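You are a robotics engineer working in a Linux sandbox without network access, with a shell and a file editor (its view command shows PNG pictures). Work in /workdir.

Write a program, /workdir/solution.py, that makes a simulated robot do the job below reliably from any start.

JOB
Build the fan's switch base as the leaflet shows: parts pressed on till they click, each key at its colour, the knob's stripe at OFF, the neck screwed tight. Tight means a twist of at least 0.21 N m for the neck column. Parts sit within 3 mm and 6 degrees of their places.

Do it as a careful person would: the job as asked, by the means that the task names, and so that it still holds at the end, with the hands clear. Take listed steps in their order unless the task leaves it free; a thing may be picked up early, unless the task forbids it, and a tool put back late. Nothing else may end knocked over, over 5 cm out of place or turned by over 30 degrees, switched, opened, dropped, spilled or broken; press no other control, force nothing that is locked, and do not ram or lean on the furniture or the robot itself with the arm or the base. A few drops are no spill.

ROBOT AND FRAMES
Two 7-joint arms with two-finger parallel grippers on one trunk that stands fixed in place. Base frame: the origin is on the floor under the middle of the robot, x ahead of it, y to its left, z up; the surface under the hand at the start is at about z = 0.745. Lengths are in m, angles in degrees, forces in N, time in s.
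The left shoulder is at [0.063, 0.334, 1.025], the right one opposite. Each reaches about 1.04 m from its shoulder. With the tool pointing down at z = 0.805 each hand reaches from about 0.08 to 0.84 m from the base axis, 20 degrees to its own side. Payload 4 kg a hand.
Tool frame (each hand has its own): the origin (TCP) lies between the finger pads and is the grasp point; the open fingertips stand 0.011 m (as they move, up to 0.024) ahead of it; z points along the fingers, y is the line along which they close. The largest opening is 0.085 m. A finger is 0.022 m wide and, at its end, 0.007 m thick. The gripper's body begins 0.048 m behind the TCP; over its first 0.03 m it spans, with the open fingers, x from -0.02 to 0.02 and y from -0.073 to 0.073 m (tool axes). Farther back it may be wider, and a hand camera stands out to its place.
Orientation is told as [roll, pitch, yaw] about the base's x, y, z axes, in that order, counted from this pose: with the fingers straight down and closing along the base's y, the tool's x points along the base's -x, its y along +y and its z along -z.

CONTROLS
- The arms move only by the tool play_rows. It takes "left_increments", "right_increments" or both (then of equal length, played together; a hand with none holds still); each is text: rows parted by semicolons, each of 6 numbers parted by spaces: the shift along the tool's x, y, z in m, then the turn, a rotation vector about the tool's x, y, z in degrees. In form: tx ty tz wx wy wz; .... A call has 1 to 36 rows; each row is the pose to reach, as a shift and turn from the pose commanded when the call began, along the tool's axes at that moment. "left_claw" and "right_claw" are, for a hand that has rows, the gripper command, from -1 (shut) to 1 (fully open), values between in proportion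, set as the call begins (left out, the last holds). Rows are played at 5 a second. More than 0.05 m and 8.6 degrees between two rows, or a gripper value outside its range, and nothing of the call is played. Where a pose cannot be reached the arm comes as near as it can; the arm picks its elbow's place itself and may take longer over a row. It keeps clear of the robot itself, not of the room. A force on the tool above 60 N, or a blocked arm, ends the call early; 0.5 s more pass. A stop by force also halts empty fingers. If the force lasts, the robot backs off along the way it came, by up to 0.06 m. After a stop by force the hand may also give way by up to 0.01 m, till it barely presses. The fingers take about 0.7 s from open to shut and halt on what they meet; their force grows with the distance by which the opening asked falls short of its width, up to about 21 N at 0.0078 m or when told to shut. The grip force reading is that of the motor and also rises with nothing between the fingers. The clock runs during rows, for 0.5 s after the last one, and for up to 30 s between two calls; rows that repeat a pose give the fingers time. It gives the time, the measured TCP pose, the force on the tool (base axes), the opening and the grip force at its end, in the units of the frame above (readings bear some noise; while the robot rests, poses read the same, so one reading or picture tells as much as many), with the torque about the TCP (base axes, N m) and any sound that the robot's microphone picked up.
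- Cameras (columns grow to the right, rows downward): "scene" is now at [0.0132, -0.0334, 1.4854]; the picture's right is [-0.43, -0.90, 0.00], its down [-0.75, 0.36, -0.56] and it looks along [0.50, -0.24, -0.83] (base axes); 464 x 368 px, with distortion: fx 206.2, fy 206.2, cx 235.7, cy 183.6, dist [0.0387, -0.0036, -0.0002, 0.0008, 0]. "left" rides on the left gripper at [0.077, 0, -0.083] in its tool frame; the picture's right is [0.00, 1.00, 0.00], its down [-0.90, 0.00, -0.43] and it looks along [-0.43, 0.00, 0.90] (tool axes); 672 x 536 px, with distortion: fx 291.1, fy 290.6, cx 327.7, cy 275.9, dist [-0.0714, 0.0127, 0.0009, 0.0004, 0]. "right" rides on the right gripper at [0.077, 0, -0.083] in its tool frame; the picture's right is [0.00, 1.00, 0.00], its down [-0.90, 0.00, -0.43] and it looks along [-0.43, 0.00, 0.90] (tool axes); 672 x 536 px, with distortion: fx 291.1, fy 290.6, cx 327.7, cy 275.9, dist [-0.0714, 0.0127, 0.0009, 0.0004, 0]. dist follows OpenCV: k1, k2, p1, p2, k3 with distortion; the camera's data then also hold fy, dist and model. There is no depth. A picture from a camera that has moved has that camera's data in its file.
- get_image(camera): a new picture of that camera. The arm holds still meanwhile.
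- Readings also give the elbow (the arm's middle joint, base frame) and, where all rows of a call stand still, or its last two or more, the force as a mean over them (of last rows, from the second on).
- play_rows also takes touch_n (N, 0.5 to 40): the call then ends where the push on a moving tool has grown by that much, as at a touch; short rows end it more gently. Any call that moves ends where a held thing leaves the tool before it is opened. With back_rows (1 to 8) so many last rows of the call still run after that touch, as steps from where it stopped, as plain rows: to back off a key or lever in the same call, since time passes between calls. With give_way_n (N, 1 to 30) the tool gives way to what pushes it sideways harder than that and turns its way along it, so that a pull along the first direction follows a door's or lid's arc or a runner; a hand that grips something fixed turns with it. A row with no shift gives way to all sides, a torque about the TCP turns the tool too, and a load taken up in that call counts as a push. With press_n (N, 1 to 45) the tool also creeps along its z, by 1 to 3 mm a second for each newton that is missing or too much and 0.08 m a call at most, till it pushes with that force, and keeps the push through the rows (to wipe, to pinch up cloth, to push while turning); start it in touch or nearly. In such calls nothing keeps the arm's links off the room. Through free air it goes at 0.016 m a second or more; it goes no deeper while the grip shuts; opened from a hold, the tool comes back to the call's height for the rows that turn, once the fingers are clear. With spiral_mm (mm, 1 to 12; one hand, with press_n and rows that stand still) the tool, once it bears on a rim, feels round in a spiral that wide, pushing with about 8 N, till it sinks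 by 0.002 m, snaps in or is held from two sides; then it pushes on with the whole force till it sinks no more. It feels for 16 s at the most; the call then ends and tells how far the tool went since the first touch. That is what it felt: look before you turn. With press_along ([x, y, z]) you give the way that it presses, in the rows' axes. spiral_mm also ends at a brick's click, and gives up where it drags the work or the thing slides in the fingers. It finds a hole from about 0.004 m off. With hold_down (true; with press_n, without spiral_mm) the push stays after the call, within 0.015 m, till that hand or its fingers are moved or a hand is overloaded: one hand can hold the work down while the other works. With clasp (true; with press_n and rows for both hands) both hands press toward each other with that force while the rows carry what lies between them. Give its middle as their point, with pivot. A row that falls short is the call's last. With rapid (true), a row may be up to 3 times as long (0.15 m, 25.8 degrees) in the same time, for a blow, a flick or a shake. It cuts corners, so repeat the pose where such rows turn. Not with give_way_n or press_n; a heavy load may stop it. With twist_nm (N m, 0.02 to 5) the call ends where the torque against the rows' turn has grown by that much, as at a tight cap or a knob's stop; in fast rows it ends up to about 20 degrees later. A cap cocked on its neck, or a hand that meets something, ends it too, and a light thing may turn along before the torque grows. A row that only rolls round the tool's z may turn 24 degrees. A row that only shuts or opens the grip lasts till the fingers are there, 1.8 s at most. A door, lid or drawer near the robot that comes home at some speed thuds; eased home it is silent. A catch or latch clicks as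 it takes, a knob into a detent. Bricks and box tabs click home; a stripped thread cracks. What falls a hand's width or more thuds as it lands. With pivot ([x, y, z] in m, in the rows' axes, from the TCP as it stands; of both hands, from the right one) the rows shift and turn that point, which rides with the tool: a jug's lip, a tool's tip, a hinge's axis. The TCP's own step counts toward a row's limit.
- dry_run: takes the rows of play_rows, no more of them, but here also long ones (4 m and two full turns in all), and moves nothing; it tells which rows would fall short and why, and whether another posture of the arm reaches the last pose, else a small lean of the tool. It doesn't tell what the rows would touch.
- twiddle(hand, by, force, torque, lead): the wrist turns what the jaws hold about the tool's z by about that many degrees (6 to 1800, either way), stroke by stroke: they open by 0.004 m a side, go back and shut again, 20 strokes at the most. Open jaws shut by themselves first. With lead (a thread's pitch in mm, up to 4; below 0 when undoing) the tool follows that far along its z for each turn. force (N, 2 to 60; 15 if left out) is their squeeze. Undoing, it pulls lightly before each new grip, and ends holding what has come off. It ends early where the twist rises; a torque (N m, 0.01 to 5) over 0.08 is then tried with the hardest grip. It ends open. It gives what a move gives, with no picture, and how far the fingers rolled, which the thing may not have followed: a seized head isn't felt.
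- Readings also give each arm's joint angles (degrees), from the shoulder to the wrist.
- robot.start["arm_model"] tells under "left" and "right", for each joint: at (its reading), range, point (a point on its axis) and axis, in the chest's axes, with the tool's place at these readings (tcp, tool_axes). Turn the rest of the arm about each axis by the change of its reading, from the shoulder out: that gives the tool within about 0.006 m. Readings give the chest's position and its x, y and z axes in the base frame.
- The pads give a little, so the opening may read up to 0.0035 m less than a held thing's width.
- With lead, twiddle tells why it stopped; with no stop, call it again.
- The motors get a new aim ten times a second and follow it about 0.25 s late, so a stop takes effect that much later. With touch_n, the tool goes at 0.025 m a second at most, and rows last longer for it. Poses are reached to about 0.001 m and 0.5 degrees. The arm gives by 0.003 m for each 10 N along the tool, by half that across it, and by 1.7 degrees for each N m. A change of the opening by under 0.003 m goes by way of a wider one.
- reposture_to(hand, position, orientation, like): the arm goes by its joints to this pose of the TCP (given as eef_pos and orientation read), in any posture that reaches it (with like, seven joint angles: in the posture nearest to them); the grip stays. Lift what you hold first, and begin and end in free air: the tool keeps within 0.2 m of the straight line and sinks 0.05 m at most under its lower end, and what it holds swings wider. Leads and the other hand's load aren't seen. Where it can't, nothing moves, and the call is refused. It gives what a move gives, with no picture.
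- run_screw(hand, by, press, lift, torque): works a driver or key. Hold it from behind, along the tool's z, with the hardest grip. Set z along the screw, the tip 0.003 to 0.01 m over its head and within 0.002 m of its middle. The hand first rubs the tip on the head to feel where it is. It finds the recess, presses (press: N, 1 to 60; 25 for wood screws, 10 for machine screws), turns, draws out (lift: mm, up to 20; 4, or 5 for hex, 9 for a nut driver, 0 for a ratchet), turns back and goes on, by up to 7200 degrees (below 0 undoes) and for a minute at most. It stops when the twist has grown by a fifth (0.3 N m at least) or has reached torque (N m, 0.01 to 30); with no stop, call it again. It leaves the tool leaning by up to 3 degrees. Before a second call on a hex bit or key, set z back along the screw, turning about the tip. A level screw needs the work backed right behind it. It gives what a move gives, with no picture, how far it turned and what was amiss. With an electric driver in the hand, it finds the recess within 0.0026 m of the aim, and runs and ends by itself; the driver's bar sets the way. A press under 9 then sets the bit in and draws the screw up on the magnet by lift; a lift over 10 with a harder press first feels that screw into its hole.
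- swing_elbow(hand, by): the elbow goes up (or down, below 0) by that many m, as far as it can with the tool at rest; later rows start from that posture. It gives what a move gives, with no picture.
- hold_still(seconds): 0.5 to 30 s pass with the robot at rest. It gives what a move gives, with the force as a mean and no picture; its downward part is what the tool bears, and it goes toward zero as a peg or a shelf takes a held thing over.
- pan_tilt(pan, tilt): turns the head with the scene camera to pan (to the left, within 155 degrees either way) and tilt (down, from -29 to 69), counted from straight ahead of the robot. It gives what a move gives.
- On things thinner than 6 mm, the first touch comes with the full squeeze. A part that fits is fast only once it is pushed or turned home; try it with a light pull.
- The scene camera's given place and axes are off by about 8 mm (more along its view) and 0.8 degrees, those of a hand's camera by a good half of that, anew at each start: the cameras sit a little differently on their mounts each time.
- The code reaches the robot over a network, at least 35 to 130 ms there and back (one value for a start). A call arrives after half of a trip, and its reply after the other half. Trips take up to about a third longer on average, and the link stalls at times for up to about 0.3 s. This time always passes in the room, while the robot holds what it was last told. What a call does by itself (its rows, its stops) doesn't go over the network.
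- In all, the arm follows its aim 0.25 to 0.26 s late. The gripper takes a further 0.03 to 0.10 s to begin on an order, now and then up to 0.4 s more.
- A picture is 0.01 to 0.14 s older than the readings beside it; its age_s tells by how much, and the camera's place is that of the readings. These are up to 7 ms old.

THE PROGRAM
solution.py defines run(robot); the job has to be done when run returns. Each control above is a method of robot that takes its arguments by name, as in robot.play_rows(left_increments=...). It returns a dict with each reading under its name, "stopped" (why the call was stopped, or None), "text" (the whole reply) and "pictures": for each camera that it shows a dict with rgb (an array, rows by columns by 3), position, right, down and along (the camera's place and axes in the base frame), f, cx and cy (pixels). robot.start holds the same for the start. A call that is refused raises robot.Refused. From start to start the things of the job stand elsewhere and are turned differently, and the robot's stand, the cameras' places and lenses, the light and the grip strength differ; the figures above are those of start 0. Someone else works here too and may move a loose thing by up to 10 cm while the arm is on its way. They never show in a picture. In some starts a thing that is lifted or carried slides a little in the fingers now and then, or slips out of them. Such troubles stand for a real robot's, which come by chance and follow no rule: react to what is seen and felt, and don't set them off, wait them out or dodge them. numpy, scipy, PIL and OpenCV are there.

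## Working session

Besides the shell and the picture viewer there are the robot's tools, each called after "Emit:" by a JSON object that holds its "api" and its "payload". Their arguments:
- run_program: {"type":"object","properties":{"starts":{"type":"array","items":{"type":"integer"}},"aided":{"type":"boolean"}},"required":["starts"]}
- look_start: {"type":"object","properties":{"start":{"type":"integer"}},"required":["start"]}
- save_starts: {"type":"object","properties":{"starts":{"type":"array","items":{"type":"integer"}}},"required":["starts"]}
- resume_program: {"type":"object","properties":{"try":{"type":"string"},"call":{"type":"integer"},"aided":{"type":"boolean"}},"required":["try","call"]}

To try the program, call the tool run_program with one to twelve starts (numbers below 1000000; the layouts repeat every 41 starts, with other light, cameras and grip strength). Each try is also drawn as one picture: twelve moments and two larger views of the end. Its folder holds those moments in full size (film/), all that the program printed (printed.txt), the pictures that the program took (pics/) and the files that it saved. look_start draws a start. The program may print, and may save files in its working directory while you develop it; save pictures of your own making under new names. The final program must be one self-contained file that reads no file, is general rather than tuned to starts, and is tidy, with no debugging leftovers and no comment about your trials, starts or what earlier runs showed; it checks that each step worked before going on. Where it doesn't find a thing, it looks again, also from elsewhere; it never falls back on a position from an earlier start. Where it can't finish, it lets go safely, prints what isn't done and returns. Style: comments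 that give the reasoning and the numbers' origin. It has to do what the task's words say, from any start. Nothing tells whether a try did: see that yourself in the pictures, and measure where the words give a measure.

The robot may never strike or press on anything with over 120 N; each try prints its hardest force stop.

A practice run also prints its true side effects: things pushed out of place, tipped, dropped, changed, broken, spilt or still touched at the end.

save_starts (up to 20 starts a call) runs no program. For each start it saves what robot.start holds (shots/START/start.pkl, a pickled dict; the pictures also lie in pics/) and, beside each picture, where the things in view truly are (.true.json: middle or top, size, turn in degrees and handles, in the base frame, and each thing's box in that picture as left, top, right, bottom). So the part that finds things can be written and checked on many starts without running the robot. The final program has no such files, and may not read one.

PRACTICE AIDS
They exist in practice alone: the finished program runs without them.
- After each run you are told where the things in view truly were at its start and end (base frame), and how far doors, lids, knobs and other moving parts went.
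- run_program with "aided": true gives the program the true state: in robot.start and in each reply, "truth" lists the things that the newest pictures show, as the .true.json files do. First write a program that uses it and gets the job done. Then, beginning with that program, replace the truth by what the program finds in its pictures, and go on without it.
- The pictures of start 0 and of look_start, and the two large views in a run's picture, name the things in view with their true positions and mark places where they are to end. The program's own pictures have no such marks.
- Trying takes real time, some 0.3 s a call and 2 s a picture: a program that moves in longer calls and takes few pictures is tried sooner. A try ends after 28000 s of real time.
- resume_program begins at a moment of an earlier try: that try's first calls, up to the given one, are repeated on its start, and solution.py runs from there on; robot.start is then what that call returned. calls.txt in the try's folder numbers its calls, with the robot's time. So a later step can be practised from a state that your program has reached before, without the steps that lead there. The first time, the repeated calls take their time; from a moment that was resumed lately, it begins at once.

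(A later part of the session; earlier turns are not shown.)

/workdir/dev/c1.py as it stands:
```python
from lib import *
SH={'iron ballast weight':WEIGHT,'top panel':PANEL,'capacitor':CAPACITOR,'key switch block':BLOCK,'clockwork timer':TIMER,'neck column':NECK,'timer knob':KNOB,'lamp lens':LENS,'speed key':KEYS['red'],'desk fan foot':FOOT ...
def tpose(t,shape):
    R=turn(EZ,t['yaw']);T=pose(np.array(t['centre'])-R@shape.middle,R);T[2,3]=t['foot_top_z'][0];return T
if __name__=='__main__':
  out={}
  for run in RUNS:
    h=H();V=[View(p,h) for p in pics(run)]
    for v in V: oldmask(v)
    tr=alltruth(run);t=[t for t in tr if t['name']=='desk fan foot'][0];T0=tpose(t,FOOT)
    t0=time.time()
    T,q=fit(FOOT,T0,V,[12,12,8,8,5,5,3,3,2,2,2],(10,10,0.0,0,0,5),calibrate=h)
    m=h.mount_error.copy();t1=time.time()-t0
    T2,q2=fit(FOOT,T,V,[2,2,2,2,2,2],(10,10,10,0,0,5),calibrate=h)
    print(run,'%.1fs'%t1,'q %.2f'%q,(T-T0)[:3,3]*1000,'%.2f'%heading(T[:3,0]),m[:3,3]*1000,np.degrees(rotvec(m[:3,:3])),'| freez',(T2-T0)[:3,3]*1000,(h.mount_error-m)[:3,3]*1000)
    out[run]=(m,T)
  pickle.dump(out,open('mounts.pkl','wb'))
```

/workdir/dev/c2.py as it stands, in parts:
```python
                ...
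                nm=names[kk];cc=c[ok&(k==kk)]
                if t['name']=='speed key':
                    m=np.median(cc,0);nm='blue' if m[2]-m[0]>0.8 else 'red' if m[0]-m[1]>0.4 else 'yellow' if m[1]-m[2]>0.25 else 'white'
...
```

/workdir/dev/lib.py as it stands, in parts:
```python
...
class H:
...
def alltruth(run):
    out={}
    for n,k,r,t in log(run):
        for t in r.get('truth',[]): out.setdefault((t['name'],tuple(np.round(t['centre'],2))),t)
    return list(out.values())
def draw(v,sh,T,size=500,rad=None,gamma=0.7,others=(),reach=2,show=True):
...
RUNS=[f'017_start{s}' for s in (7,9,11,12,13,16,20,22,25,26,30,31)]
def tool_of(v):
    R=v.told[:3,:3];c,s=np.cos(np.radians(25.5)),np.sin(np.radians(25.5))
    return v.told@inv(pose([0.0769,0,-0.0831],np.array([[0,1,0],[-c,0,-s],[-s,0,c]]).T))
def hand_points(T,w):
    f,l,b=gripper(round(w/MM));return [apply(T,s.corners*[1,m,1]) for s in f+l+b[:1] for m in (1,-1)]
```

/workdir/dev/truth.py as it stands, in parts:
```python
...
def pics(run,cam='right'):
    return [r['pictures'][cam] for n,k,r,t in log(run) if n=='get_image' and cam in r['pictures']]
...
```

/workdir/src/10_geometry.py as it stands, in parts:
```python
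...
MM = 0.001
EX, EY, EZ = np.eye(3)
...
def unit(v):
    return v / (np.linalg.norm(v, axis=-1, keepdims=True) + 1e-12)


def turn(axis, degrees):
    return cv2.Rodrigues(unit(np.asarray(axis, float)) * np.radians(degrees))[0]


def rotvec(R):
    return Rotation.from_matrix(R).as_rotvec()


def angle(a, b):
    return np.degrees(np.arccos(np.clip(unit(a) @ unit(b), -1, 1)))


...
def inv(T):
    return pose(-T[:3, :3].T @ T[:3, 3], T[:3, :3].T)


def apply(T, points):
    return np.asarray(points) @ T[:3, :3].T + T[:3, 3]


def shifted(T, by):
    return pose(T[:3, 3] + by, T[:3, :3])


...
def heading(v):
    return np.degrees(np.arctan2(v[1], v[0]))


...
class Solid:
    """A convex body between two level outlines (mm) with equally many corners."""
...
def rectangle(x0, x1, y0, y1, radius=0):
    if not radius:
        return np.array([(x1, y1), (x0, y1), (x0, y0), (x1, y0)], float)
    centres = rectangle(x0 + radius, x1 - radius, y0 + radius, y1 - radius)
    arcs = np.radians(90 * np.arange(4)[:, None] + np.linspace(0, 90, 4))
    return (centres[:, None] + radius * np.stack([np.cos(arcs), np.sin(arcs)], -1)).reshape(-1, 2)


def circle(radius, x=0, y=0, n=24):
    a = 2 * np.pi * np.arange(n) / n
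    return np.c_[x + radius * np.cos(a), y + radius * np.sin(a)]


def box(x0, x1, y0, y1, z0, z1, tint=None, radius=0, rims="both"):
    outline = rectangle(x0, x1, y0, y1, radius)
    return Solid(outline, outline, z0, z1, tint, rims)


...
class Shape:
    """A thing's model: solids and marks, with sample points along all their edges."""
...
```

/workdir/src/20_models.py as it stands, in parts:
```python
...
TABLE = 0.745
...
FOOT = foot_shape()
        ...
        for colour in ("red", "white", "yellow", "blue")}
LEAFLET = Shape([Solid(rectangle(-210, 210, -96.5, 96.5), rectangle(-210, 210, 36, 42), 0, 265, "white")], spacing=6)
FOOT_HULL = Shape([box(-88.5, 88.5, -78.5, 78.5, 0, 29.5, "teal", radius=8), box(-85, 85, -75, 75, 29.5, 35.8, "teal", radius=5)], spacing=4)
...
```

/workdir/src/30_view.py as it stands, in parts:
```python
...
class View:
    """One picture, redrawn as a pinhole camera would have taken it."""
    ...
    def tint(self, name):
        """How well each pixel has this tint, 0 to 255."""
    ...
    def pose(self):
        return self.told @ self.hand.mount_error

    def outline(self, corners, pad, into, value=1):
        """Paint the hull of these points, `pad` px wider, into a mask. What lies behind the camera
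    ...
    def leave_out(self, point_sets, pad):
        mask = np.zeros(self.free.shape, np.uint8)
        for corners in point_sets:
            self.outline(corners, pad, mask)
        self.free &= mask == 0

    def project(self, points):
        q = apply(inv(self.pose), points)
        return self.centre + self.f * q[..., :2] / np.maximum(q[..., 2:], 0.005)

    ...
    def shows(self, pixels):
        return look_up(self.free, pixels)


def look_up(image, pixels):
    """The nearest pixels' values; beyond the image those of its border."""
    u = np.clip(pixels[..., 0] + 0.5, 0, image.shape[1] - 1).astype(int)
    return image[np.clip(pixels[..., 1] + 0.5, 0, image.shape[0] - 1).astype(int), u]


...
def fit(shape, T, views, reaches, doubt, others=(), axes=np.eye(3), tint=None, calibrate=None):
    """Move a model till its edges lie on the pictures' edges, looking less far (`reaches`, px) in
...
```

View /workdir/dev/v1.png

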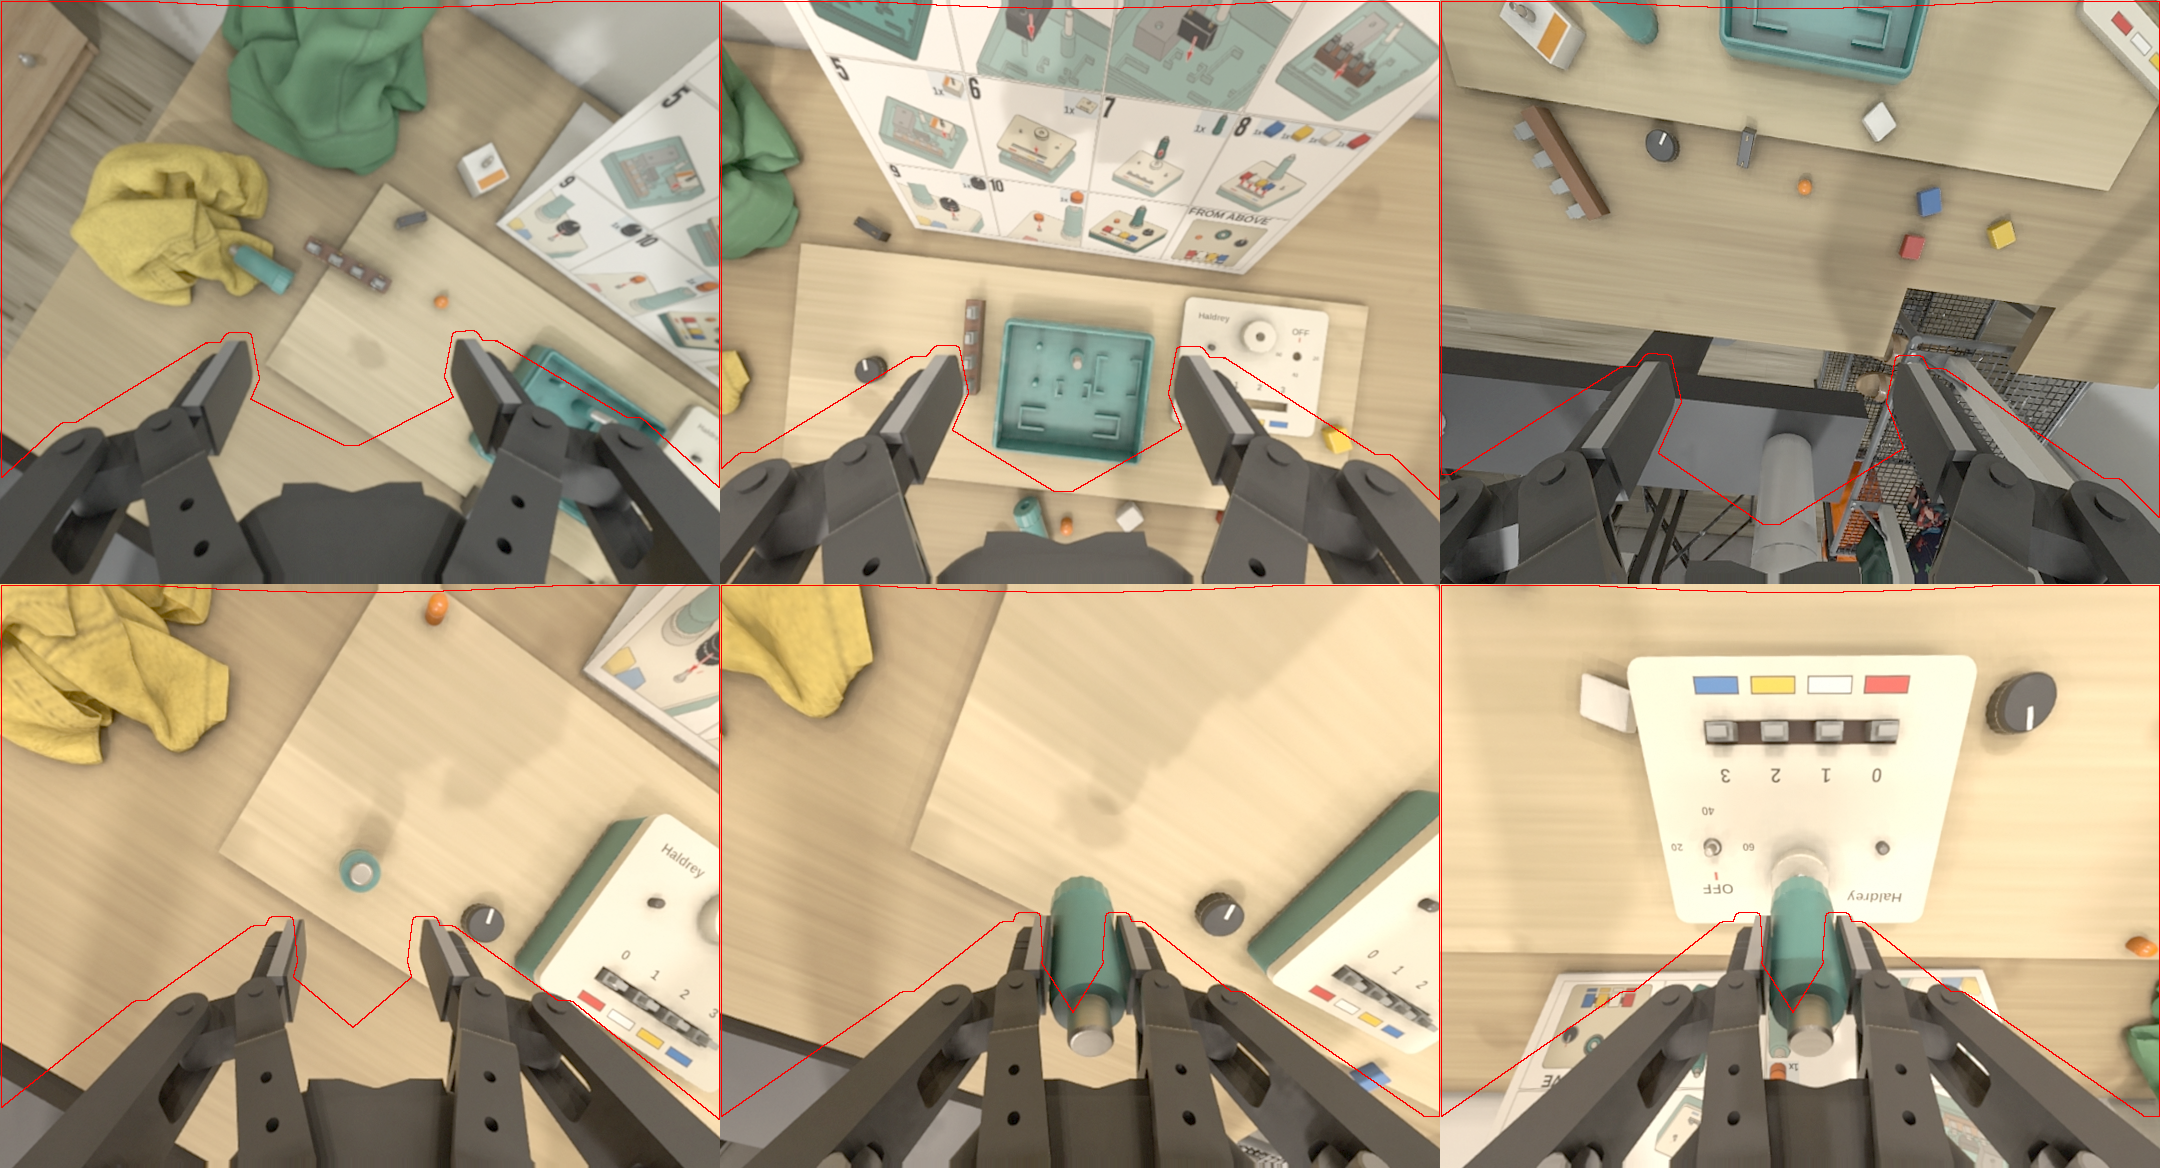

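```bash
cd /workdir; cat > src/40_scene.py <<'E'


# ----------------------------------------------------------------------------------------------
# Finding things: try many poses against the colours in the pictures, then fit the best to the edges
# ----------------------------------------------------------------------------------------------
AREA = np.array([[0.25, -0.9], [1.1, 0.3]])         # the part of the bench that the right arm can work on
UNSURE = 0.35                                       # the score of a pose that no picture shows
FOUND = 0.55
UPRIGHT, OVERTURNED = np.eye(3), turn(EX, 180)
ON_SIDES = [turn(EX, 90), turn(EX, -90), turn(EY, 90), turn(EY, -90)]


class Thing:
    """Something on the bench. `rests` are the ways in which it can lie, `period` the turn about its
    own z after which it looks the same (0 if it is round)."""

    def __init__(self, name, shape, rests=(UPRIGHT,), period=360):
        self.name, self.shape, self.rests, self.period = name, shape, rests, period
        self.T = None           # its pose, while it is known
        self.tint = shape.solids[0].tint
        self.tints = {piece.tint for piece in shape.solids + shape.marks if piece.tint}

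    @property
    def middle(self):
        return apply(self.T, self.shape.middle)


def grid(low, high, cell):
    return np.stack(np.meshgrid(*(np.arange(a, b, cell) for a, b in zip(low, high)), indexing="ij"), -1)


def at_height(xy, z):
    return np.concatenate([xy, np.broadcast_to(z, xy.shape[:-1])[..., None]], -1)


def place_all(poses, points):
    return points @ poses[:, :3, :3].transpose(0, 2, 1) + poses[:, None, :3, 3]


class Evidence:
    """What one picture says about one thing, given where the other things stand. Their pixels do
    not count against it, as they may hide it, nor for it if they are of its colour."""

    def __init__(self, view, thing, others):
        self.view, self.thing = view, thing
        cover = np.zeros(view.free.shape, np.uint8)
        for alike in (False, True):
            for other in others:
                if (thing.tint in other.tints or other.shape is LEAFLET) == alike:
                    view.outline(apply(other.T, other.shape.corners), 2, cover, 1 + alike)
        self.usable, self.bare = view.free & (cover < 2), view.free & (cover == 0)

    def read(self, pixels, tint):
        """How well these pixels have the tint, and how far that is to be trusted (both 0 to 1)."""
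        match = look_up(self.view.tint(tint), pixels) / 255 * look_up(self.usable, pixels)
        return match, np.maximum(look_up(self.bare, pixels), match)

    def weigh(self, poses):
        """For each pose: what speaks for it, and the share of it that the picture shows. The thing's
        colours inside its outline speak for it, its main colour just outside against it."""
        view, shape = self.view, self.thing.shape
        points, normals, tints = shape.paint
        sight = view.pose[:3, 3] - place_all(poses, shape.middle[None])[:, 0]
        facing = np.maximum(np.einsum("nij,ni->nj", poses[:, :3, :3], unit(sight)) @ normals.T, 0)
        facing /= facing.sum(1, keepdims=True) + 1e-9
        pixels = view.project(place_all(poses, points))
        gain, shown = 0, 0
        for k in set(tints):
            match, trust = self.read(pixels[:, tints == k], list(TINTS)[k])
            gain += (facing[:, tints == k] * trust * (match - UNSURE)).sum(1)
            shown += (facing[:, tints == k] * trust).sum(1)
        corners = view.project(place_all(poses, shape.corners[::1 + len(shape.corners) // 80 * 2]))
        ways = circle(1, n=16)
        hull = np.take_along_axis(corners, (corners @ ways.T).argmax(1)[..., None], 1)
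        hull += ways * np.maximum(2.5, 0.15 * shape.radius * view.f / np.linalg.norm(sight, axis=1))[:, None, None]
        sides = np.roll(hull, -1, 1) - hull
        beyond = np.mean([self.read(hull + s * sides, self.thing.tint)[0] for s in (0.17, 0.5, 0.83)], 0)
        lengths = np.linalg.norm(sides, axis=2)
        return gain - shown * (beyond * lengths).sum(1) / lengths.sum(1), shown


def score(evidence, poses):
    """How well each pose agrees with all the pictures: about 0.9 for the true one."""
    middle = apply(poses[0], evidence[0].thing.shape.middle)
    weights = np.array([1 / np.linalg.norm(e.view.pose[:3, 3] - middle) for e in evidence])
    gain, shown = np.tensordot(weights / weights.max(), np.array([e.weigh(poses) for e in evidence]), 1)
    return UNSURE + gain / (shown + 0.1)


class Scene:
    """What is known of the bench."""

    def __init__(self, things):
        self.things = things
        self.board = None
        self.cloth = np.zeros((0, 3))

    def others(self, *left_out):
        return [thing for thing in self.things if thing.T is not None and thing not in left_out]

    def off_board(self, xy):
        """How far these points lie beyond the board's edge (below 0 on it), and the way out there."""
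        if self.board is None:
            return np.ones(xy.shape[:-1]), np.broadcast_to(EX, xy.shape[:-1] + (3,))
        sides = BOARD.solids[0]
        beyond = apply(inv(self.board), at_height(xy, TABLE)) @ sides.normals[:4].T - sides.offsets[:4]
        return beyond.max(-1), sides.normals[beyond.argmax(-1)] @ self.board[:3, :3].T

    def floor(self, xy, pad=0.0):
        return TABLE + BOARD_THICKNESS * (self.off_board(xy)[0] < pad)

    def settle(self, shape, turns, xy):
        """The poses in which a thing, turned so, comes to rest with its middle over these points.
        With its middle just past the board's edge it leans from there down to the bench."""
        corners = (shape.corners - shape.middle) @ turns.transpose(0, 2, 1)
        height = -corners[..., 2].min(1)
        beyond, out = self.off_board(xy)
        along = np.einsum("nki,ni->nk", corners, out)
        along = np.where(corners[..., 2] < 3.2 * MM - height[:, None], along, 0)
        ahead, behind = along.max(1), -along.min(1)
        tilt = np.zeros(len(xy))
        for _ in range(4):
            run = beyond + ahead * np.cos(tilt) - height * np.sin(tilt)
            tilt = np.arctan2(BOARD_THICKNESS, np.maximum(run, 0.011)) * (beyond > 0) * (beyond < behind)
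        turns = Rotation.from_rotvec(np.cross(EZ, out) * tilt[:, None]).as_matrix() @ turns
        poses = np.tile(np.eye(4), (len(xy), 1, 1))
        poses[:, :3, :3], poses[:, :2, 3] = turns, xy - (turns @ shape.middle)[:, :2]
        poses[:, 2, 3] = self.floor(xy) - (turns[:, 2] @ shape.corners.T).min(1)
        return poses

    def seeds(self, thing, evidence, low, high):
        """The places where a patch of the thing's colour and size stands out."""
        size = np.sort(thing.shape.hi - thing.shape.lo)
        cell = np.clip(size[1] / 6, 0.003, 0.012)
        places = at_height(grid(low, high, cell), TABLE + BOARD_THICKNESS + size[0] / 2)
        match, trust = np.sum([e.read(e.view.project(places), thing.tint) for e in evidence], 0)
        plan, spot = (match / (trust + 0.3)).astype(np.float32), 0.3 * np.sqrt(size[1] * size[2]) / cell
        plan = cv2.GaussianBlur(plan, (0, 0), spot) - cv2.GaussianBlur(plan, (0, 0), 3 * spot)
        peaks = (plan == cv2.dilate(plan, np.ones((int(4 * spot) | 1,) * 2))) & (plan > max(0.04, 0.3 * plan.max()))
        return places[peaks][np.argsort(-plan[peaks])[:6]]

    def guesses(self, thing, evidence, seed):
        """The best poses round a seed, one for each way of lying and each sector of its heading."""
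        shape, rng, kept = thing.shape, np.random.default_rng(0), []
        spots = seed[:2] + grid((-2, -2), (2.1, 2.1), 1).reshape(-1, 2) * 0.16 * shape.radius
        for rest in thing.rests:
            period = thing.period if abs(rest[2, 2]) > 0.5 else 360
            for sector in range(0, max(period, 1), 90):
                yaws = np.arange(sector, sector + 90, 15) if period else np.zeros(1)
                kept.append([rest, np.c_[np.tile(spots, (len(yaws), 1)), np.repeat(yaws, len(spots))]])
        for round_ in range(4):         # keep the better half, and look closer round each one's best
            rests = np.concatenate([np.tile(rest, (len(tries), 1, 1)) for rest, tries in kept])
            tries = np.concatenate([tries for _, tries in kept])
            poses = self.settle(shape, Rotation.from_rotvec(np.radians(tries[:, 2:]) * EZ).as_matrix() @ rests, tries[:, :2])
            scores = score(evidence, poses)
            best = sorted((i[scores[i].argmax()] for i in np.split(np.arange(len(tries)), len(kept))), key=lambda i: -scores[i])
            best = [i for i in best[:max(6, len(best) // 2)] if scores[i] > scores[best[0]] - 0.25]
            if scores[best[0]] < UNSURE:
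                break
            scatter = np.array([0.1 * shape.radius, 0.1 * shape.radius, 7]) / 1.7 ** round_
            kept = [[rests[i], tries[i] + np.r_[np.zeros((1, 3)), rng.normal(size=(39, 3))] * scatter] for i in best]
        return [(scores[i], poses[i]) for i in best]

    def evidence(self, thing, views):
        return [Evidence(view, thing, self.others(thing)) for view in views]

    def search(self, thing, views, near=None, within=0.0):
        """The thing's best pose in these pictures and its score, or (None, 0)."""
        evidence, found = self.evidence(thing, views), []
        low, high = AREA if near is None else (near[:2] - within - thing.shape.radius, near[:2] + within + thing.shape.radius)
        for seed in self.seeds(thing, evidence, low, high):
            showing = nearest(evidence, seed, thing.shape.radius)
            found += [(s, T, showing) for s, T in self.guesses(thing, showing, seed)] if showing else []
        found.sort(key=lambda f: -f[0])
        best = (0, None, 0)
        for s, T, showing in found[:6]:
            if s > max(found[0][0] - 0.15, UNSURE):
                T, edges = self.refine(thing, T, [e.view for e in showing], (3, 2, 1.5, 1.5))
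                colour = score(showing, T[None])[0]
                best = max(best, (colour + 0.6 * edges, T, colour), key=lambda b: b[0])
        return best[1:]

    def refine(self, thing, T, views, reaches, doubt=(3, 3, 1, 2, 2, 10)):
        hiding = [(other.shape, other.T) for other in self.others(thing)
                  if np.linalg.norm(other.middle - T[:3, 3]) < other.shape.radius + thing.shape.radius + 0.05]
        return fit(thing.shape, T, views, reaches, doubt, hiding)


def nearest(evidence, place, radius, count=4):
    """The pictures that show this place best."""
    around = at_height(place[:2] + circle(0.7 * radius, n=8), place[2])
    worth = [e.view.shows(e.view.project(around)).mean() / np.linalg.norm(e.view.pose[:3, 3] - place) for e in evidence]
    return [evidence[i] for i in np.argsort(worth)[::-1][:count] if worth[i] > 0.3 * max(worth)]
E
cd dev; cat > s1.py <<'E'
from c1 import *
def load(run,calibrated=True):
    h=H();V=[View(p,h) for p in pics(run)]
    for v in V: v.leave_out(hand_points(tool_of(v),0.085),12)
    G=at_height(grid((0.4,-0.7),(0.9,0.05),0.005),TABLE).reshape(-1,3)
    h.wood=np.median(np.vstack([look_up(v.rgb,v.project(G))[v.shows(v.project(G))] for v in V[:6]]),0)
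    return h,V
if __name__=='__main__':
  M=pickle.load(open('mounts.pkl','rb'))
  for run in RUNS:
    h,V=load(run);tr={t['name']:t for t in alltruth(run)};t0=time.time()
    foot=Thing('foot',FOOT_HULL,period=180);S=Scene([foot])
    S.board=None
    T,s=S.search(foot,V[:6]);t1=time.time()-t0
    Tt=tpose(tr['desk fan foot'],FOOT)
    T=pose(np.r_[T[:2,3],0.754],turn(EZ,heading(T[:3,0])))
    print(run,'%.1fs %.2f'%(t1,s),(T-Tt)[:3,3]*1000,'%.1f'%heading(T[:3,0]),end=' | ')
    T,q=fit(FOOT_HULL,T,V,[16,12,8,5,3,3],(20,20,0,0,0,10),tint='teal',calibrate=h)
    print('%.2f'%q,h.mount_error[:3,3]*1000,end=' | ')
    c=[fit(FOOT,T@pose(R=turn(EZ,a)),V[6:],[2],(1,1,0,0,0,1)) for a in (0,180)];print([round(x[1],2) for x in c],end=' ')
    T=max(c,key=lambda x:x[1])[0]
    T,q=fit(FOOT,T,V,[2,2,1.5,1.5,1.5,1.5],(10,10,0.3,0,0,5),calibrate=h);m=h.mount_error
    print('%.2f'%q,(T-Tt)[:3,3]*1000,'%.2f'%heading(T[:3,0]),m[:3,3]*1000,np.degrees(rotvec(m[:3,:3])),'%.1fs'%(time.time()-t0))
    M[run]=(m,T)
  pickle.dump(M,open('mounts.pkl','wb'))
E
python s1.py
```

```text
017_start7 0.6s 0.94 [3.38 3.62 0.  ] 88.0 | 0.46 [ 0.3   3.93 -5.22] | [np.float64(0.37), np.float64(0.56)] 0.59 [ 0.25 -0.23 -0.04] -90.01 [ 0.17  4.84 -5.37] [-0.05  0.14  0.4 ] 1.9s
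017_start9 0.4s 0.84 [1.9  7.19 0.  ] 89.8 | 0.49 [ 0.08 -1.11  7.66] | [np.float64(0.37), np.float64(0.57)] 0.65 [-0.23  0.16  0.28] -90.00 [-0.47  1.82  7.11] [-0.03  0.04  0.17] 1.6s
017_start11 0.4s 0.89 [2.09 1.   0.  ] 89.7 | 0.45 [ 1.39 -0.09  2.84] | [np.float64(0.39), np.float64(0.6)] 0.66 [-0.02 -0.09 -0.17] -89.99 [1.58 0.62 2.96] [ 0.02 -0.02 -0.2 ] 1.7s
017_start12 0.5s 0.89 [-0.24  2.76  0.  ] 88.7 | 0.45 [ 2.17 -0.85  2.2 ] | [np.float64(0.34), np.float64(0.54)] 0.61 [ 0.42  0.64 -0.08] -89.99 [1.87 1.27 1.88] [ 0.04 -0.3  -0.59] 2.2s
017_start13 0.3s 0.90 [ 5.34 -1.21  0.  ] 92.2 | 0.48 [ 1.59 -4.41 -0.95] | [np.float64(0.41), np.float64(0.64)] 0.67 [0.34 0.08 0.16] -90.04 [ 1.36 -3.27 -1.24] [-0.01 -0.38  0.  ] 1.7s
017_start16 0.5s 0.89 [11.49  4.63  0.  ] 94.1 | 0.43 [3.63 3.78 8.12] | [np.float64(0.3), np.float64(0.46)] 0.56 [ 0.17  0.32 -0.44] -89.99 [3.5  5.11 8.65] [-0.19  0.27 -0.58] 1.7s
017_start20 0.3s 0.85 [ 7.62 10.69  0.  ] 89.3 | 0.49 [ 2.72 -5.23  7.41] | [np.float64(0.38), np.float64(0.58)] 0.67 [0.14 0.39 0.02] -89.96 [ 2.78 -2.95  7.16] [-0.5   0.03 -0.25] 1.3s
017_start22 0.4s 0.86 [ 4.53 11.09  0.  ] 87.9 | 0.47 [ 7.87 -2.7   8.63] | [np.float64(0.34), np.float64(0.52)] 0.57 [-0.09  0.29  0.29] -89.98 [ 7.72 -0.74  8.16] [ 0.18 -0.19  0.03] 1.6s
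017_start25 0.4s 0.93 [9.38 1.66 0.  ] 92.9 | 0.46 [-0.99  2.87  3.35] | [np.float64(0.4), np.float64(0.62)] 0.71 [-0.04 -0.23 -0.  ] -90.00 [-1.16  5.06  3.22] [-0.23  0.12  0.04] 1.6s
017_start26 0.4s 0.93 [ 2.9  -1.84  0.  ] 92.3 | 0.48 [ 1.46 -0.33 -3.55] | [np.float64(0.45), np.float64(0.68)] 0.69 [0.29 0.09 0.26] -89.98 [ 1.38  0.33 -3.54] [-0.08 -0.18  0.04] 1.6s
017_start30 0.4s 0.82 [  4.95 -10.37   0.  ] 90.7 | 0.47 [-3.02 -3.05 11.39] | [np.float64(0.34), np.float64(0.53)] 0.58 [-0.28  0.31  0.31] -89.98 [-2.91 -0.17 10.92] [-0.19 -0.13  0.15] 1.6s
017_start31 0.8s 0.92 [ 1.06 -5.86  0.  ] 92.9 | 0.47 [-3.72  0.41 -4.4 ] | [np.float64(0.43), np.float64(0.65)] 0.72 [ 0.44  0.18 -0.27] -89.99 [-4.38  1.48 -4.17] [ 0.55  0.   -0.29] 2.3s
```

```bash
cd /workdir/dev; cat > s2.py <<'E'
from s1 import *
M=pickle.load(open('mounts.pkl','rb'))
def make():
    ALL=[UPRIGHT]+ON_SIDES
    return [Thing('top panel',PANEL),Thing('key switch block',BLOCK,[UPRIGHT]+ON_SIDES[:2]),Thing('clockwork timer',TIMER,ALL),Thing('neck column',NECK,[UPRIGHT,ON_SIDES[0]],0),
      Thing('iron ballast weight',WEIGHT,[UPRIGHT,ON_SIDES[2]],180),Thing('timer knob',KNOB),Thing('capacitor',CAPACITOR,[UPRIGHT,ON_SIDES[0]],180),Thing('lamp lens',LENS,[UPRIGHT,ON_SIDES[0]],0)]+[Thing('speed key',s,[UPRIGHT,ON_SIDES[0],ON_SIDES[2]],180) for s in KEYS.values()]
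def report(th,tr):
    t=min((t for t in tr if t['name']==th.name),key=lambda t:np.linalg.norm(t['centre']-th.middle))
    e=(th.middle-t['centre'])*1000;tilt=angle(th.T[:3,2],EZ);p=th.period
    dy=(heading(th.T[:3,0])-t['yaw']+p/2)%p-p/2 if p and t['tilt']<60 else 0
    return np.linalg.norm(e)>4 or abs(tilt-t['tilt'])>10 or abs(dy)>10,f"{th.name.split()[-1]:9s} {th.tint:6s} e={e} tilt {tilt:.0f}/{t['tilt']} dyaw {dy:.0f}"
if __name__=='__main__':
  for run in sys.argv[1:] or RUNS:
    h,V=load(run);tr=alltruth(run);t0=time.time()
    foot=Thing('foot',FOOT);leaf=Thing('leaflet',LEAFLET);P=make();S=Scene([foot,leaf]+P)
    foot.T=M[run][1]
    T,s=S.search(leaf,V[:6]);t=[t for t in tr if 'leaflet' in t['name']][0]
    print(run,'leaflet %.2f'%s,(apply(T,LEAFLET.middle)-t['centre'])*1000,'%.1f'%(heading(T[:3,0])-t['yaw']),'%.1fs'%(time.time()-t0),end=' ')
    h.mount_error=M[run][0]
    leaf.T,q=fit(LEAFLET,T,V,[16,12,8,5,3],(30,30,0,0,0,10),tint='white');T=leaf.T
    print('%.2f'%q,(apply(T,LEAFLET.middle)-t['centre'])*1000,'%.1f'%(heading(T[:3,0])-t['yaw']),end=' ')
    S.board,q=fit(BOARD,shifted(foot.T,[0,0,-0.009]),V,[4,3,2],(10,10,0,0,0,3));print('board %.2f'%q,(S.board-foot.T)[:2,3]*1000)
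    sc=[]
    for th in P:
        t0=time.time();T,s=S.search(th,V)
        if T is None: print('   NOT FOUND',th.name,th.tint);continue
        th.T=T;bad,txt=report(th,tr);sc.append('%.2f'%s)
        if bad or s<0.6: print('   ',txt,'%.2f'%s,'%.1fs'%(time.time()-t0))
    print('   ',*sc)
E
time python s2.py
```

```text
017_start7 leaflet 0.88 [-219.63 -720.2    -0.3 ] 91.9 0.5s 0.70 [-219.03 -724.02   -0.3 ] 91.5 board 0.84 [-0.08 -0.  ]
    block     brown  e=[ -27.01 -527.05   -9.62] tilt 95/0 dyaw 173 0.93 1.3s
    timer     white  e=[-169.38 -272.93    8.58] tilt 89/0 dyaw 120 0.87 3.0s
    lens      orange e=[ 0.71 -0.18 -0.72] tilt 90/0 dyaw 0 0.91 0.4s
    key       red    e=[71.16 20.08 -1.29] tilt 4/0 dyaw 90 0.89 1.0s
    key       blue   e=[50.99  4.01  7.01] tilt 90/0 dyaw 38 0.88 1.1s
    0.80 0.93 0.87 0.85 0.86 0.88 0.86 0.91 0.89 0.90 0.94 0.88
017_start9 leaflet 0.85 [-253.38 -715.53   -0.47] -90.7 0.5s 0.54 [-256.75 -707.72   -0.47] -90.9 board 0.76 [-0.14  0.42]
    timer     white  e=[ 99.36 136.84   4.1 ] tilt 89/0 dyaw 39 0.62 2.0s
    key       red    e=[98.73 99.4   6.05] tilt 90/0 dyaw 37 0.91 1.2s
    key       blue   e=[101.59  16.2   -1.78] tilt 2/0 dyaw -45 0.89 0.9s
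    0.80 0.72 0.62 0.87 0.93 0.81 0.88 0.89 0.91 0.86 0.92 0.89
017_start11 leaflet 0.86 [-167.81 -734.9    -0.32] -88.0 0.5s 0.71 [-159.98 -733.36   -0.32] -87.8 board 0.88 [-0.03 -0.13]
    timer     white  e=[281.37 -78.6   13.18] tilt 89/0 dyaw -165 0.89 3.4s
    key       red    e=[54.77 26.1  -1.6 ] tilt 3/0 dyaw 29 0.89 1.2s
    key       blue   e=[15.46 72.27  4.15] tilt 88/0 dyaw 55 0.91 1.0s
    0.70 0.62 0.89 0.92 0.83 0.87 0.77 0.92 0.89 0.77 0.96 0.91
017_start12 leaflet 0.86 [-297.61 -754.15   -0.53] 268.7 0.5s 0.48 [-303.71 -749.72   -0.53] -90.9 board 0.73 [-0.03  0.48]
    block     brown  e=[ 10.68 -29.38   0.39] tilt 1/0 dyaw -0 0.56 0.9s
    timer     white  e=[ 345.04 -722.09   -3.54] tilt 90/19 dyaw 67 0.69 2.7s
    key       blue   e=[116.46 -23.31   6.31] tilt 91/0 dyaw 32 0.90 1.0s
    0.80 0.56 0.69 0.89 0.90 0.91 0.72 0.89 0.91 0.92 0.95 0.90
017_start13 leaflet 0.85 [-200.59 -761.63   -0.55] -87.8 0.6s 0.66 [-193.23 -760.22   -0.55] -87.9 board 0.76 [-0.04  0.09]
    timer     white  e=[-410.5  -697.3    -1.57] tilt 93/18 dyaw 74 0.59 2.8s
    capacitor dark   e=[-203.44  -52.27   -0.75] tilt 2/0 dyaw 78 0.80 1.2s
    0.83 0.74 0.59 0.86 0.91 0.76 0.80 0.88 0.93 0.88 0.91 0.87
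017_start16 leaflet 0.85 [-185.56 -730.86   -0.26] 267.5 0.4s 0.70 [-186.59 -726.3    -0.26] -91.7 board 0.78 [-0.07  0.21]
    block     brown  e=[   7.35 -433.16  -10.15] tilt 93/0 dyaw 176 0.93 1.5s
    timer     white  e=[ 184.87 -194.81    4.37] tilt 90/0 dyaw 45 0.88 3.6s
    capacitor dark   e=[-4.32 -1.69  0.48] tilt 92/90 dyaw 0 0.81 0.6s
    key       red    e=[106.17  14.04   3.92] tilt 90/0 dyaw 77 0.91 1.0s
    key       blue   e=[113.13 -63.41   3.28] tilt 88/0 dyaw -25 0.90 1.0s
    0.79 0.93 0.88 0.83 0.83 0.92 0.81 0.94 0.91 0.85 0.93 0.90
017_start20 leaflet 0.87 [-284.76 -839.07   -0.18] 270.5 0.5s 0.77 [-289.09 -833.76   -0.18] -88.9 board 0.73 [ 0.02 -0.06]
    timer     white  e=[ 265.07 -881.61   -9.11] tilt 90/0 dyaw 1 0.77 2.3s
    key       red    e=[199.41 -10.48  16.89] tilt 92/0 dyaw -56 0.93 1.2s
    key       white  e=[-135.27  326.38   -7.63] tilt 89/0 dyaw 21 0.86 2.7s
    key       yellow e=[177.02 -66.57  16.37] tilt 90/0 dyaw -52 0.90 1.7s
    key       blue   e=[165.31 -92.05  15.24] tilt 89/0 dyaw -56 0.91 1.0s
    0.82 0.88 0.77 0.88 0.95 0.71 0.74 0.94 0.93 0.86 0.90 0.91
017_start22 leaflet 0.86 [-248.61 -721.57   -0.3 ] -88.7 0.4s 0.76 [-249.34 -719.78   -0.3 ] 271.0 board 0.75 [-0.15  0.07]
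    timer     white  e=[ 407.47 -946.36    4.04] tilt 90/0 dyaw -79 0.72 2.2s
    capacitor dark   e=[-254.4   -21.01    1.61] tilt 92/0 dyaw -53 0.65 0.8s
    key       red    e=[ 56.25 -21.75   6.64] tilt 92/0 dyaw -16 0.89 1.1s
    key       blue   e=[ 56.12 105.91   8.79] tilt 88/25 dyaw -37 0.89 0.8s
    0.80 0.74 0.72 0.85 0.88 0.87 0.65 0.89 0.89 0.90 0.95 0.89
017_start25 leaflet 0.86 [-224.78 -713.81   -0.33] -89.0 0.5s 0.78 [-206.04 -707.9    -0.33] -88.8 board 0.80 [-0.13  0.22]
    block     brown  e=[-624.2  -649.87   -9.79] tilt 91/0 dyaw -40 0.55 0.6s
    timer     white  e=[-345.21 -626.09   -7.86] tilt 90/0 dyaw 15 0.71 2.1s
    column    teal   e=[  0.6  -10.74   1.31] tilt 88/93 dyaw 0 0.69 0.4s
    key       blue   e=[96.25 25.74  6.89] tilt 90/0 dyaw -32 0.91 0.9s
    0.76 0.55 0.71 0.69 0.90 0.76 0.75 0.92 0.92 0.91 0.94 0.91
017_start26 leaflet 0.86 [-196.89 -719.4    -0.38] -89.9 0.4s 0.73 [-188.57 -721.07   -0.38] -90.0 board 0.82 [-0.02 -0.23]
    block     brown  e=[-3.38  2.62  0.59] tilt 1/0 dyaw -0 0.78 0.5s
    timer     white  e=[  18.09 -169.19    3.67] tilt 91/0 dyaw -34 0.86 3.8s
    key       blue   e=[126.34 -46.32  10.33] tilt 91/22 dyaw 6 0.90 0.8s
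    0.78 0.78 0.86 0.85 0.84 0.92 0.88 0.90 0.92 0.88 0.95 0.90
017_start30 leaflet 0.85 [-296.03 -739.71   -0.5 ] 269.8 0.4s 0.43 [-324.01 -724.13   -0.5 ] 269.8 board 0.67 [-0.11 -0.01]
    block     brown  e=[  36.66 -467.38   -9.47] tilt 90/0 dyaw -35 0.95 1.7s
    timer     white  e=[-554.49 -926.61    0.09] tilt 91/0 dyaw -33 0.78 2.2s
    lens      orange e=[-0.81  0.46 -0.65] tilt 91/0 dyaw 0 0.89 0.4s
    0.74 0.95 0.78 0.84 0.74 0.80 0.80 0.89 0.90 0.90 0.92 0.85
017_start31 leaflet 0.83 [-258.3  -707.5    -0.38] -86.8 0.4s 0.78 [-260.12 -708.74   -0.38] 272.9 board 0.81 [-0.    0.18]
    timer     white  e=[ 384.68 -757.16   -9.51] tilt 90/0 dyaw -136 0.58 2.1s
    key       blue   e=[144.22   4.05   9.08] tilt 90/90 dyaw 0 0.92 1.0s
    0.78 0.76 0.58 0.93 0.96 0.93 0.82 0.93 0.95 0.81 0.94 0.92
real	3m0.634s
user	3m57.568s
sys	0m3.072s
```

```bash
cd /workdir; python - <<'E'
s=open('src/40_scene.py').read()
s=s.replace('''        for alike in (False, True):
            for other in others:
                if (thing.tint in other.tints or other.shape is LEAFLET) == alike:
                    view.outline(apply(other.T, other.shape.corners), 2, cover, 1 + alike)
''','''        for other in others:
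            view.outline(apply(other.T, other.shape.corners), 2, cover)
        for other in others:
            alike = thing.tint == other.tint or other.shape is LEAFLET
            for piece in [other.shape] if alike else other.shape.solids + other.shape.marks:
                if alike or piece.tint in (thing.tint, None):
                    view.outline(apply(other.T, piece.corners), 2, cover, 2)
''')
s=s.replace('''        self.tints = {piece.tint for piece in shape.solids + shape.marks if piece.tint}
''','')
s=s.replace('''        self.usable, self.bare = view.free & (cover < 2), view.free & (cover == 0)
''','''        self.usable, self.bare = view.free & (cover < 2), view.free & (cover == 0)
        # Round the thing there should be wood, cloth or another thing, and least of all its own colour.
        odd = (255 - functools.reduce(np.maximum, map(view.tint, ("wood",) + CLOTH))) // 2 * self.bare
        self.amiss = np.where(view.free, np.maximum(view.tint(thing.tint) * self.usable, odd), 50)
''')
s=s.replace('''colours inside its outline speak for it, its main colour just outside against it."""''','''colours inside its outline speak for it, anything amiss just outside against it."""''')
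s=s.replace('''np.mean([self.read(hull + s * sides, self.thing.tint)[0] for s in (0.17, 0.5, 0.83)], 0)''','''np.mean([look_up(self.amiss, hull + s * sides) for s in (0.17, 0.5, 0.83)], 0) / 255''')
s=s.replace('''FOUND = 0.55
''','''FOUND = 0.55
CLOTH = ("yellow", "green")                         # the clothes that lie on the bench
''')
open('src/40_scene.py','w').write(s)
s=open('dev/s2.py').read()
s=s.replace("S.search(leaf,V[:6])","S.search(leaf,V[:6],apply(foot.T,[0,0.25,0]))")
open('dev/s2.py','w').write(s)
E
cd dev; export OMP_NUM_THREADS=1 OPENBLAS_NUM_THREADS=1; (python s2.py 017_start{7,9,11,12,13,16} > o1.txt &  python s2.py 017_start{20,22,25,26,30,31} > o2.txt; wait); cat o1.txt o2.txt
```

```text
017_start7 leaflet 0.58 [ 12.52 -27.79  -0.74] 11.1 0.5s 0.07 [ 11.16 -21.61  -0.74] 8.4 board 0.84 [-0.08 -0.  ]
    block     brown  e=[  3.23 -29.    -0.36] tilt 1/0 dyaw 0 0.47 1.0s
    timer     white  e=[ -38.81 -338.02    0.05] tilt 91/0 dyaw -168 0.70 2.6s
    lens      orange e=[ 0.7  -0.12 -0.75] tilt 90/0 dyaw 0 0.86 0.7s
    0.76 0.47 0.70 0.78 0.86 0.88 0.84 0.86 0.85 0.83 0.88 0.70
017_start20 leaflet 0.62 [14.06  9.   -0.59] -5.2 0.5s 0.46 [ 3.19  0.63 -0.59] -0.0 board 0.73 [ 0.02 -0.06]
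    panel     white  e=[-1.58 -4.23  0.38] tilt 2/0 dyaw 0 0.80 0.4s
    timer     white  e=[ 485.65 -519.86   -4.81] tilt 90/0 dyaw -91 0.67 2.5s
    capacitor dark   e=[-80.47 196.26 -10.22] tilt 90/18 dyaw -48 0.81 1.0s
    key       white  e=[-134.72  321.05   -1.65] tilt 92/0 dyaw -29 0.91 2.1s
    0.80 0.84 0.67 0.79 0.94 0.69 0.81 0.85 0.81 0.91 0.78 0.75
017_start22 leaflet 0.69 [26.76 19.01 -0.53] -1.7 0.5s 0.09 [24.79 16.81 -0.53] -1.3 board 0.75 [-0.15  0.07]
    timer     white  e=[ 572.06 -667.94    0.31] tilt 85/0 dyaw -144 0.58 3.2s
    0.75 0.69 0.58 0.78 0.86 0.85 0.82 0.81 0.77 0.90 0.90 0.76
017_start25 leaflet 0.68 [73.21 -2.65 -0.77] 184.2 0.4s 0.09 [73.56  0.01 -0.77] 183.2 board 0.80 [-0.13  0.22]
    block     brown  e=[-3.3   0.04  0.16] tilt 3/0 dyaw -177 0.68 0.4s
    timer     white  e=[494.62 121.41  -5.  ] tilt 90/0 dyaw 145 0.69 2.4s
    0.70 0.68 0.69 0.75 0.89 0.70 0.74 0.90 0.84 0.82 0.93 0.85
017_start26 leaflet 0.63 [ 40.14 -28.65  -0.49] 193.3 0.4s 0.10 [ 39.05 -30.15  -0.49] 193.6 board 0.82 [-0.02 -0.23]
    timer     white  e=[179.21  18.05  -8.6 ] tilt 89/0 dyaw 19 0.70 2.5s
    0.74 0.75 0.70 0.79 0.82 0.92 0.84 0.80 0.78 0.87 0.88 0.78
017_start30 leaflet 0.67 [ 78.89 -83.75  -0.75] 31.8 0.4s 0.07 [ 78.49 -84.61  -0.75] 30.9 board 0.67 [-0.11 -0.01]
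    block     brown  e=[  51.21 -474.28  -10.07] tilt 90/0 dyaw -35 0.92 0.9s
    timer     white  e=[ -72.27 -206.55    5.9 ] tilt 91/0 dyaw 60 0.67 2.1s
    lens      orange e=[-0.83  0.41 -0.57] tilt 91/0 dyaw 0 0.88 0.3s
    0.71 0.92 0.67 0.76 0.73 0.79 0.78 0.88 0.69 0.85 0.88 0.70
017_start31 leaflet 0.67 [15.49 23.39 -0.46] 0.7 0.3s 0.39 [ 5.35 29.57 -0.46] 0.7 board 0.81 [-0.    0.18]
    timer     white  e=[ 282.06 -540.57   -5.18] tilt 92/0 dyaw -166 0.69 2.0s
    key       white  e=[322.4   54.04   1.13] tilt 91/90 dyaw 0 0.65 1.1s
    0.78 0.73 0.69 0.90 0.95 0.91 0.83 0.91 0.77 0.65 0.89 0.86Traceback (most recent call last):
  File "/workdir/dev/s2.py", line 18, in <module>
    print(run,'leaflet %.2f'%s,(apply(T,LEAFLET.middle)-t['centre'])*1000,'%.1f'%(heading(T[:3,0])-t['yaw']),'%.1fs'%(time.time()-t0),end=' ')
                                ~~~~~^^^^^^^^^^^^^^^^^^
  File "/workdir/src/10_geometry.py", line 38, in apply
    return np.asarray(points) @ T[:3, :3].T + T[:3, 3]
                                ~^^^^^^^^
TypeError: 'NoneType' object is not subscriptable
```

```bash
cd /workdir; python - <<'E'
s=open('src/20_models.py').read()
s=s.replace('''LEAFLET = Shape([Solid(rectangle(-210, 210, -96.5, 96.5), rectangle(-210, 210, 36, 42), 0, 265, "white")], spacing=6)''','''LEAFLET = Shape([Solid(rectangle(-210, 210, 0, 4), rectangle(-210, 210, 134, 138), 0, 265, "white"),   # the sheet leans on its stand
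                 box(-210, 210, 4, 193, 0, 3, "white")], spacing=6)''')
open('src/20_models.py','w').write(s)
s=open('src/40_scene.py').read()
s=s.replace('''    def refine(self, thing, T''','''    def find_leaflet(self, foot, views):
        """Its lower edge is a line as long as the sheet with wood before it and paper behind."""
        best = (0.25, None)
        for yaw in range(-30, 31, 2):
            frame = pose(np.r_[foot.T[:2, 3], TABLE], foot.T[:3, :3] @ turn(EZ, yaw))
            places = apply(frame, at_height(grid((-0.5, 0.06), (0.5, 0.36), 0.004), 0.0))
            seen = [(view, view.project(places)) for view in views]
            count = sum(view.shows(pixels) for view, pixels in seen) + 0.1
            wood, paper = (sum(look_up(view.tint(tint), pixels) / 255 * view.shows(pixels) for view, pixels in seen) / count
                           for tint in ("wood", "white"))
            edge = (wood[:, :-3] * paper[:, 3:]).astype(np.float32)
            line = 3 * cv2.blur(edge, (1, 105), borderType=cv2.BORDER_CONSTANT) - 2 * cv2.blur(edge, (1, 125), borderType=cv2.BORDER_CONSTANT)
            i, j = np.unravel_index(line.argmax(), line.shape)
            best = max(best, (line[i, j], pose(places[i, j + 2], frame[:3, :3])), key=lambda b: b[0])
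        if best[1] is not None:
            return fit(LEAFLET, best[1], views, (8, 5, 3, 2), (10, 5, 0, 0, 0, 2), axes=best[1][:3, :3])[0]

    def refine(self, thing, T''')
open('src/40_scene.py','w').write(s)
E
cd dev; cat > s3.py <<'E'
from s2 import *
ims=[]
for run in RUNS:
    h,V=load(run);tr=alltruth(run);t0=time.time()
    foot=Thing('foot',FOOT);S=Scene([foot]);foot.T=M[run][1];h.mount_error=M[run][0]
    t=[t for t in tr if 'leaflet' in t['name']][0]
    T=S.find_leaflet(foot,V)
    print(run,(apply(T,LEAFLET.middle)-t['centre'])*1000,'%.1f'%(heading(T[:3,0])-t['yaw']),'%.1fs'%(time.time()-t0))
    if len(ims)<6: ims+=[draw(V[i],LEAFLET,T,600,0.3) for i in (3,4,5)]
cv2.imwrite('v1.png',np.vstack([np.hstack(ims[:3]),np.hstack(ims[3:])]))
E
python s3.py
```

```text
017_start7 [ 3.45 -4.23 -0.5 ] 0.2 1.1s
017_start9 [ 3.1   0.09 -0.5 ] -0.0 1.0s
017_start11 [ 3.25 -0.45 -0.5 ] 0.3 1.2s
017_start12 [ 3.72  0.2  -0.5 ] 0.2 1.1s
017_start13 [ 3.89  0.09 -0.5 ] 0.0 1.2s
017_start16 [ 2.83  0.45 -0.5 ] -0.5 1.2s
017_start20 [ 2.92  0.7  -0.5 ] 0.0 1.1s
017_start22 [ 2.64 -4.99 -0.5 ] 0.3 1.0s
017_start25 [ 3.36 -0.25 -0.5 ] 0.1 1.1s
017_start26 [ 3.07 -2.   -0.5 ] 0.2 1.2s
017_start30 [ 2.81  2.94 -0.5 ] -0.1 1.1s
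017_start31 [ 3.62  0.08 -0.5 ] 0.3 1.1s
```

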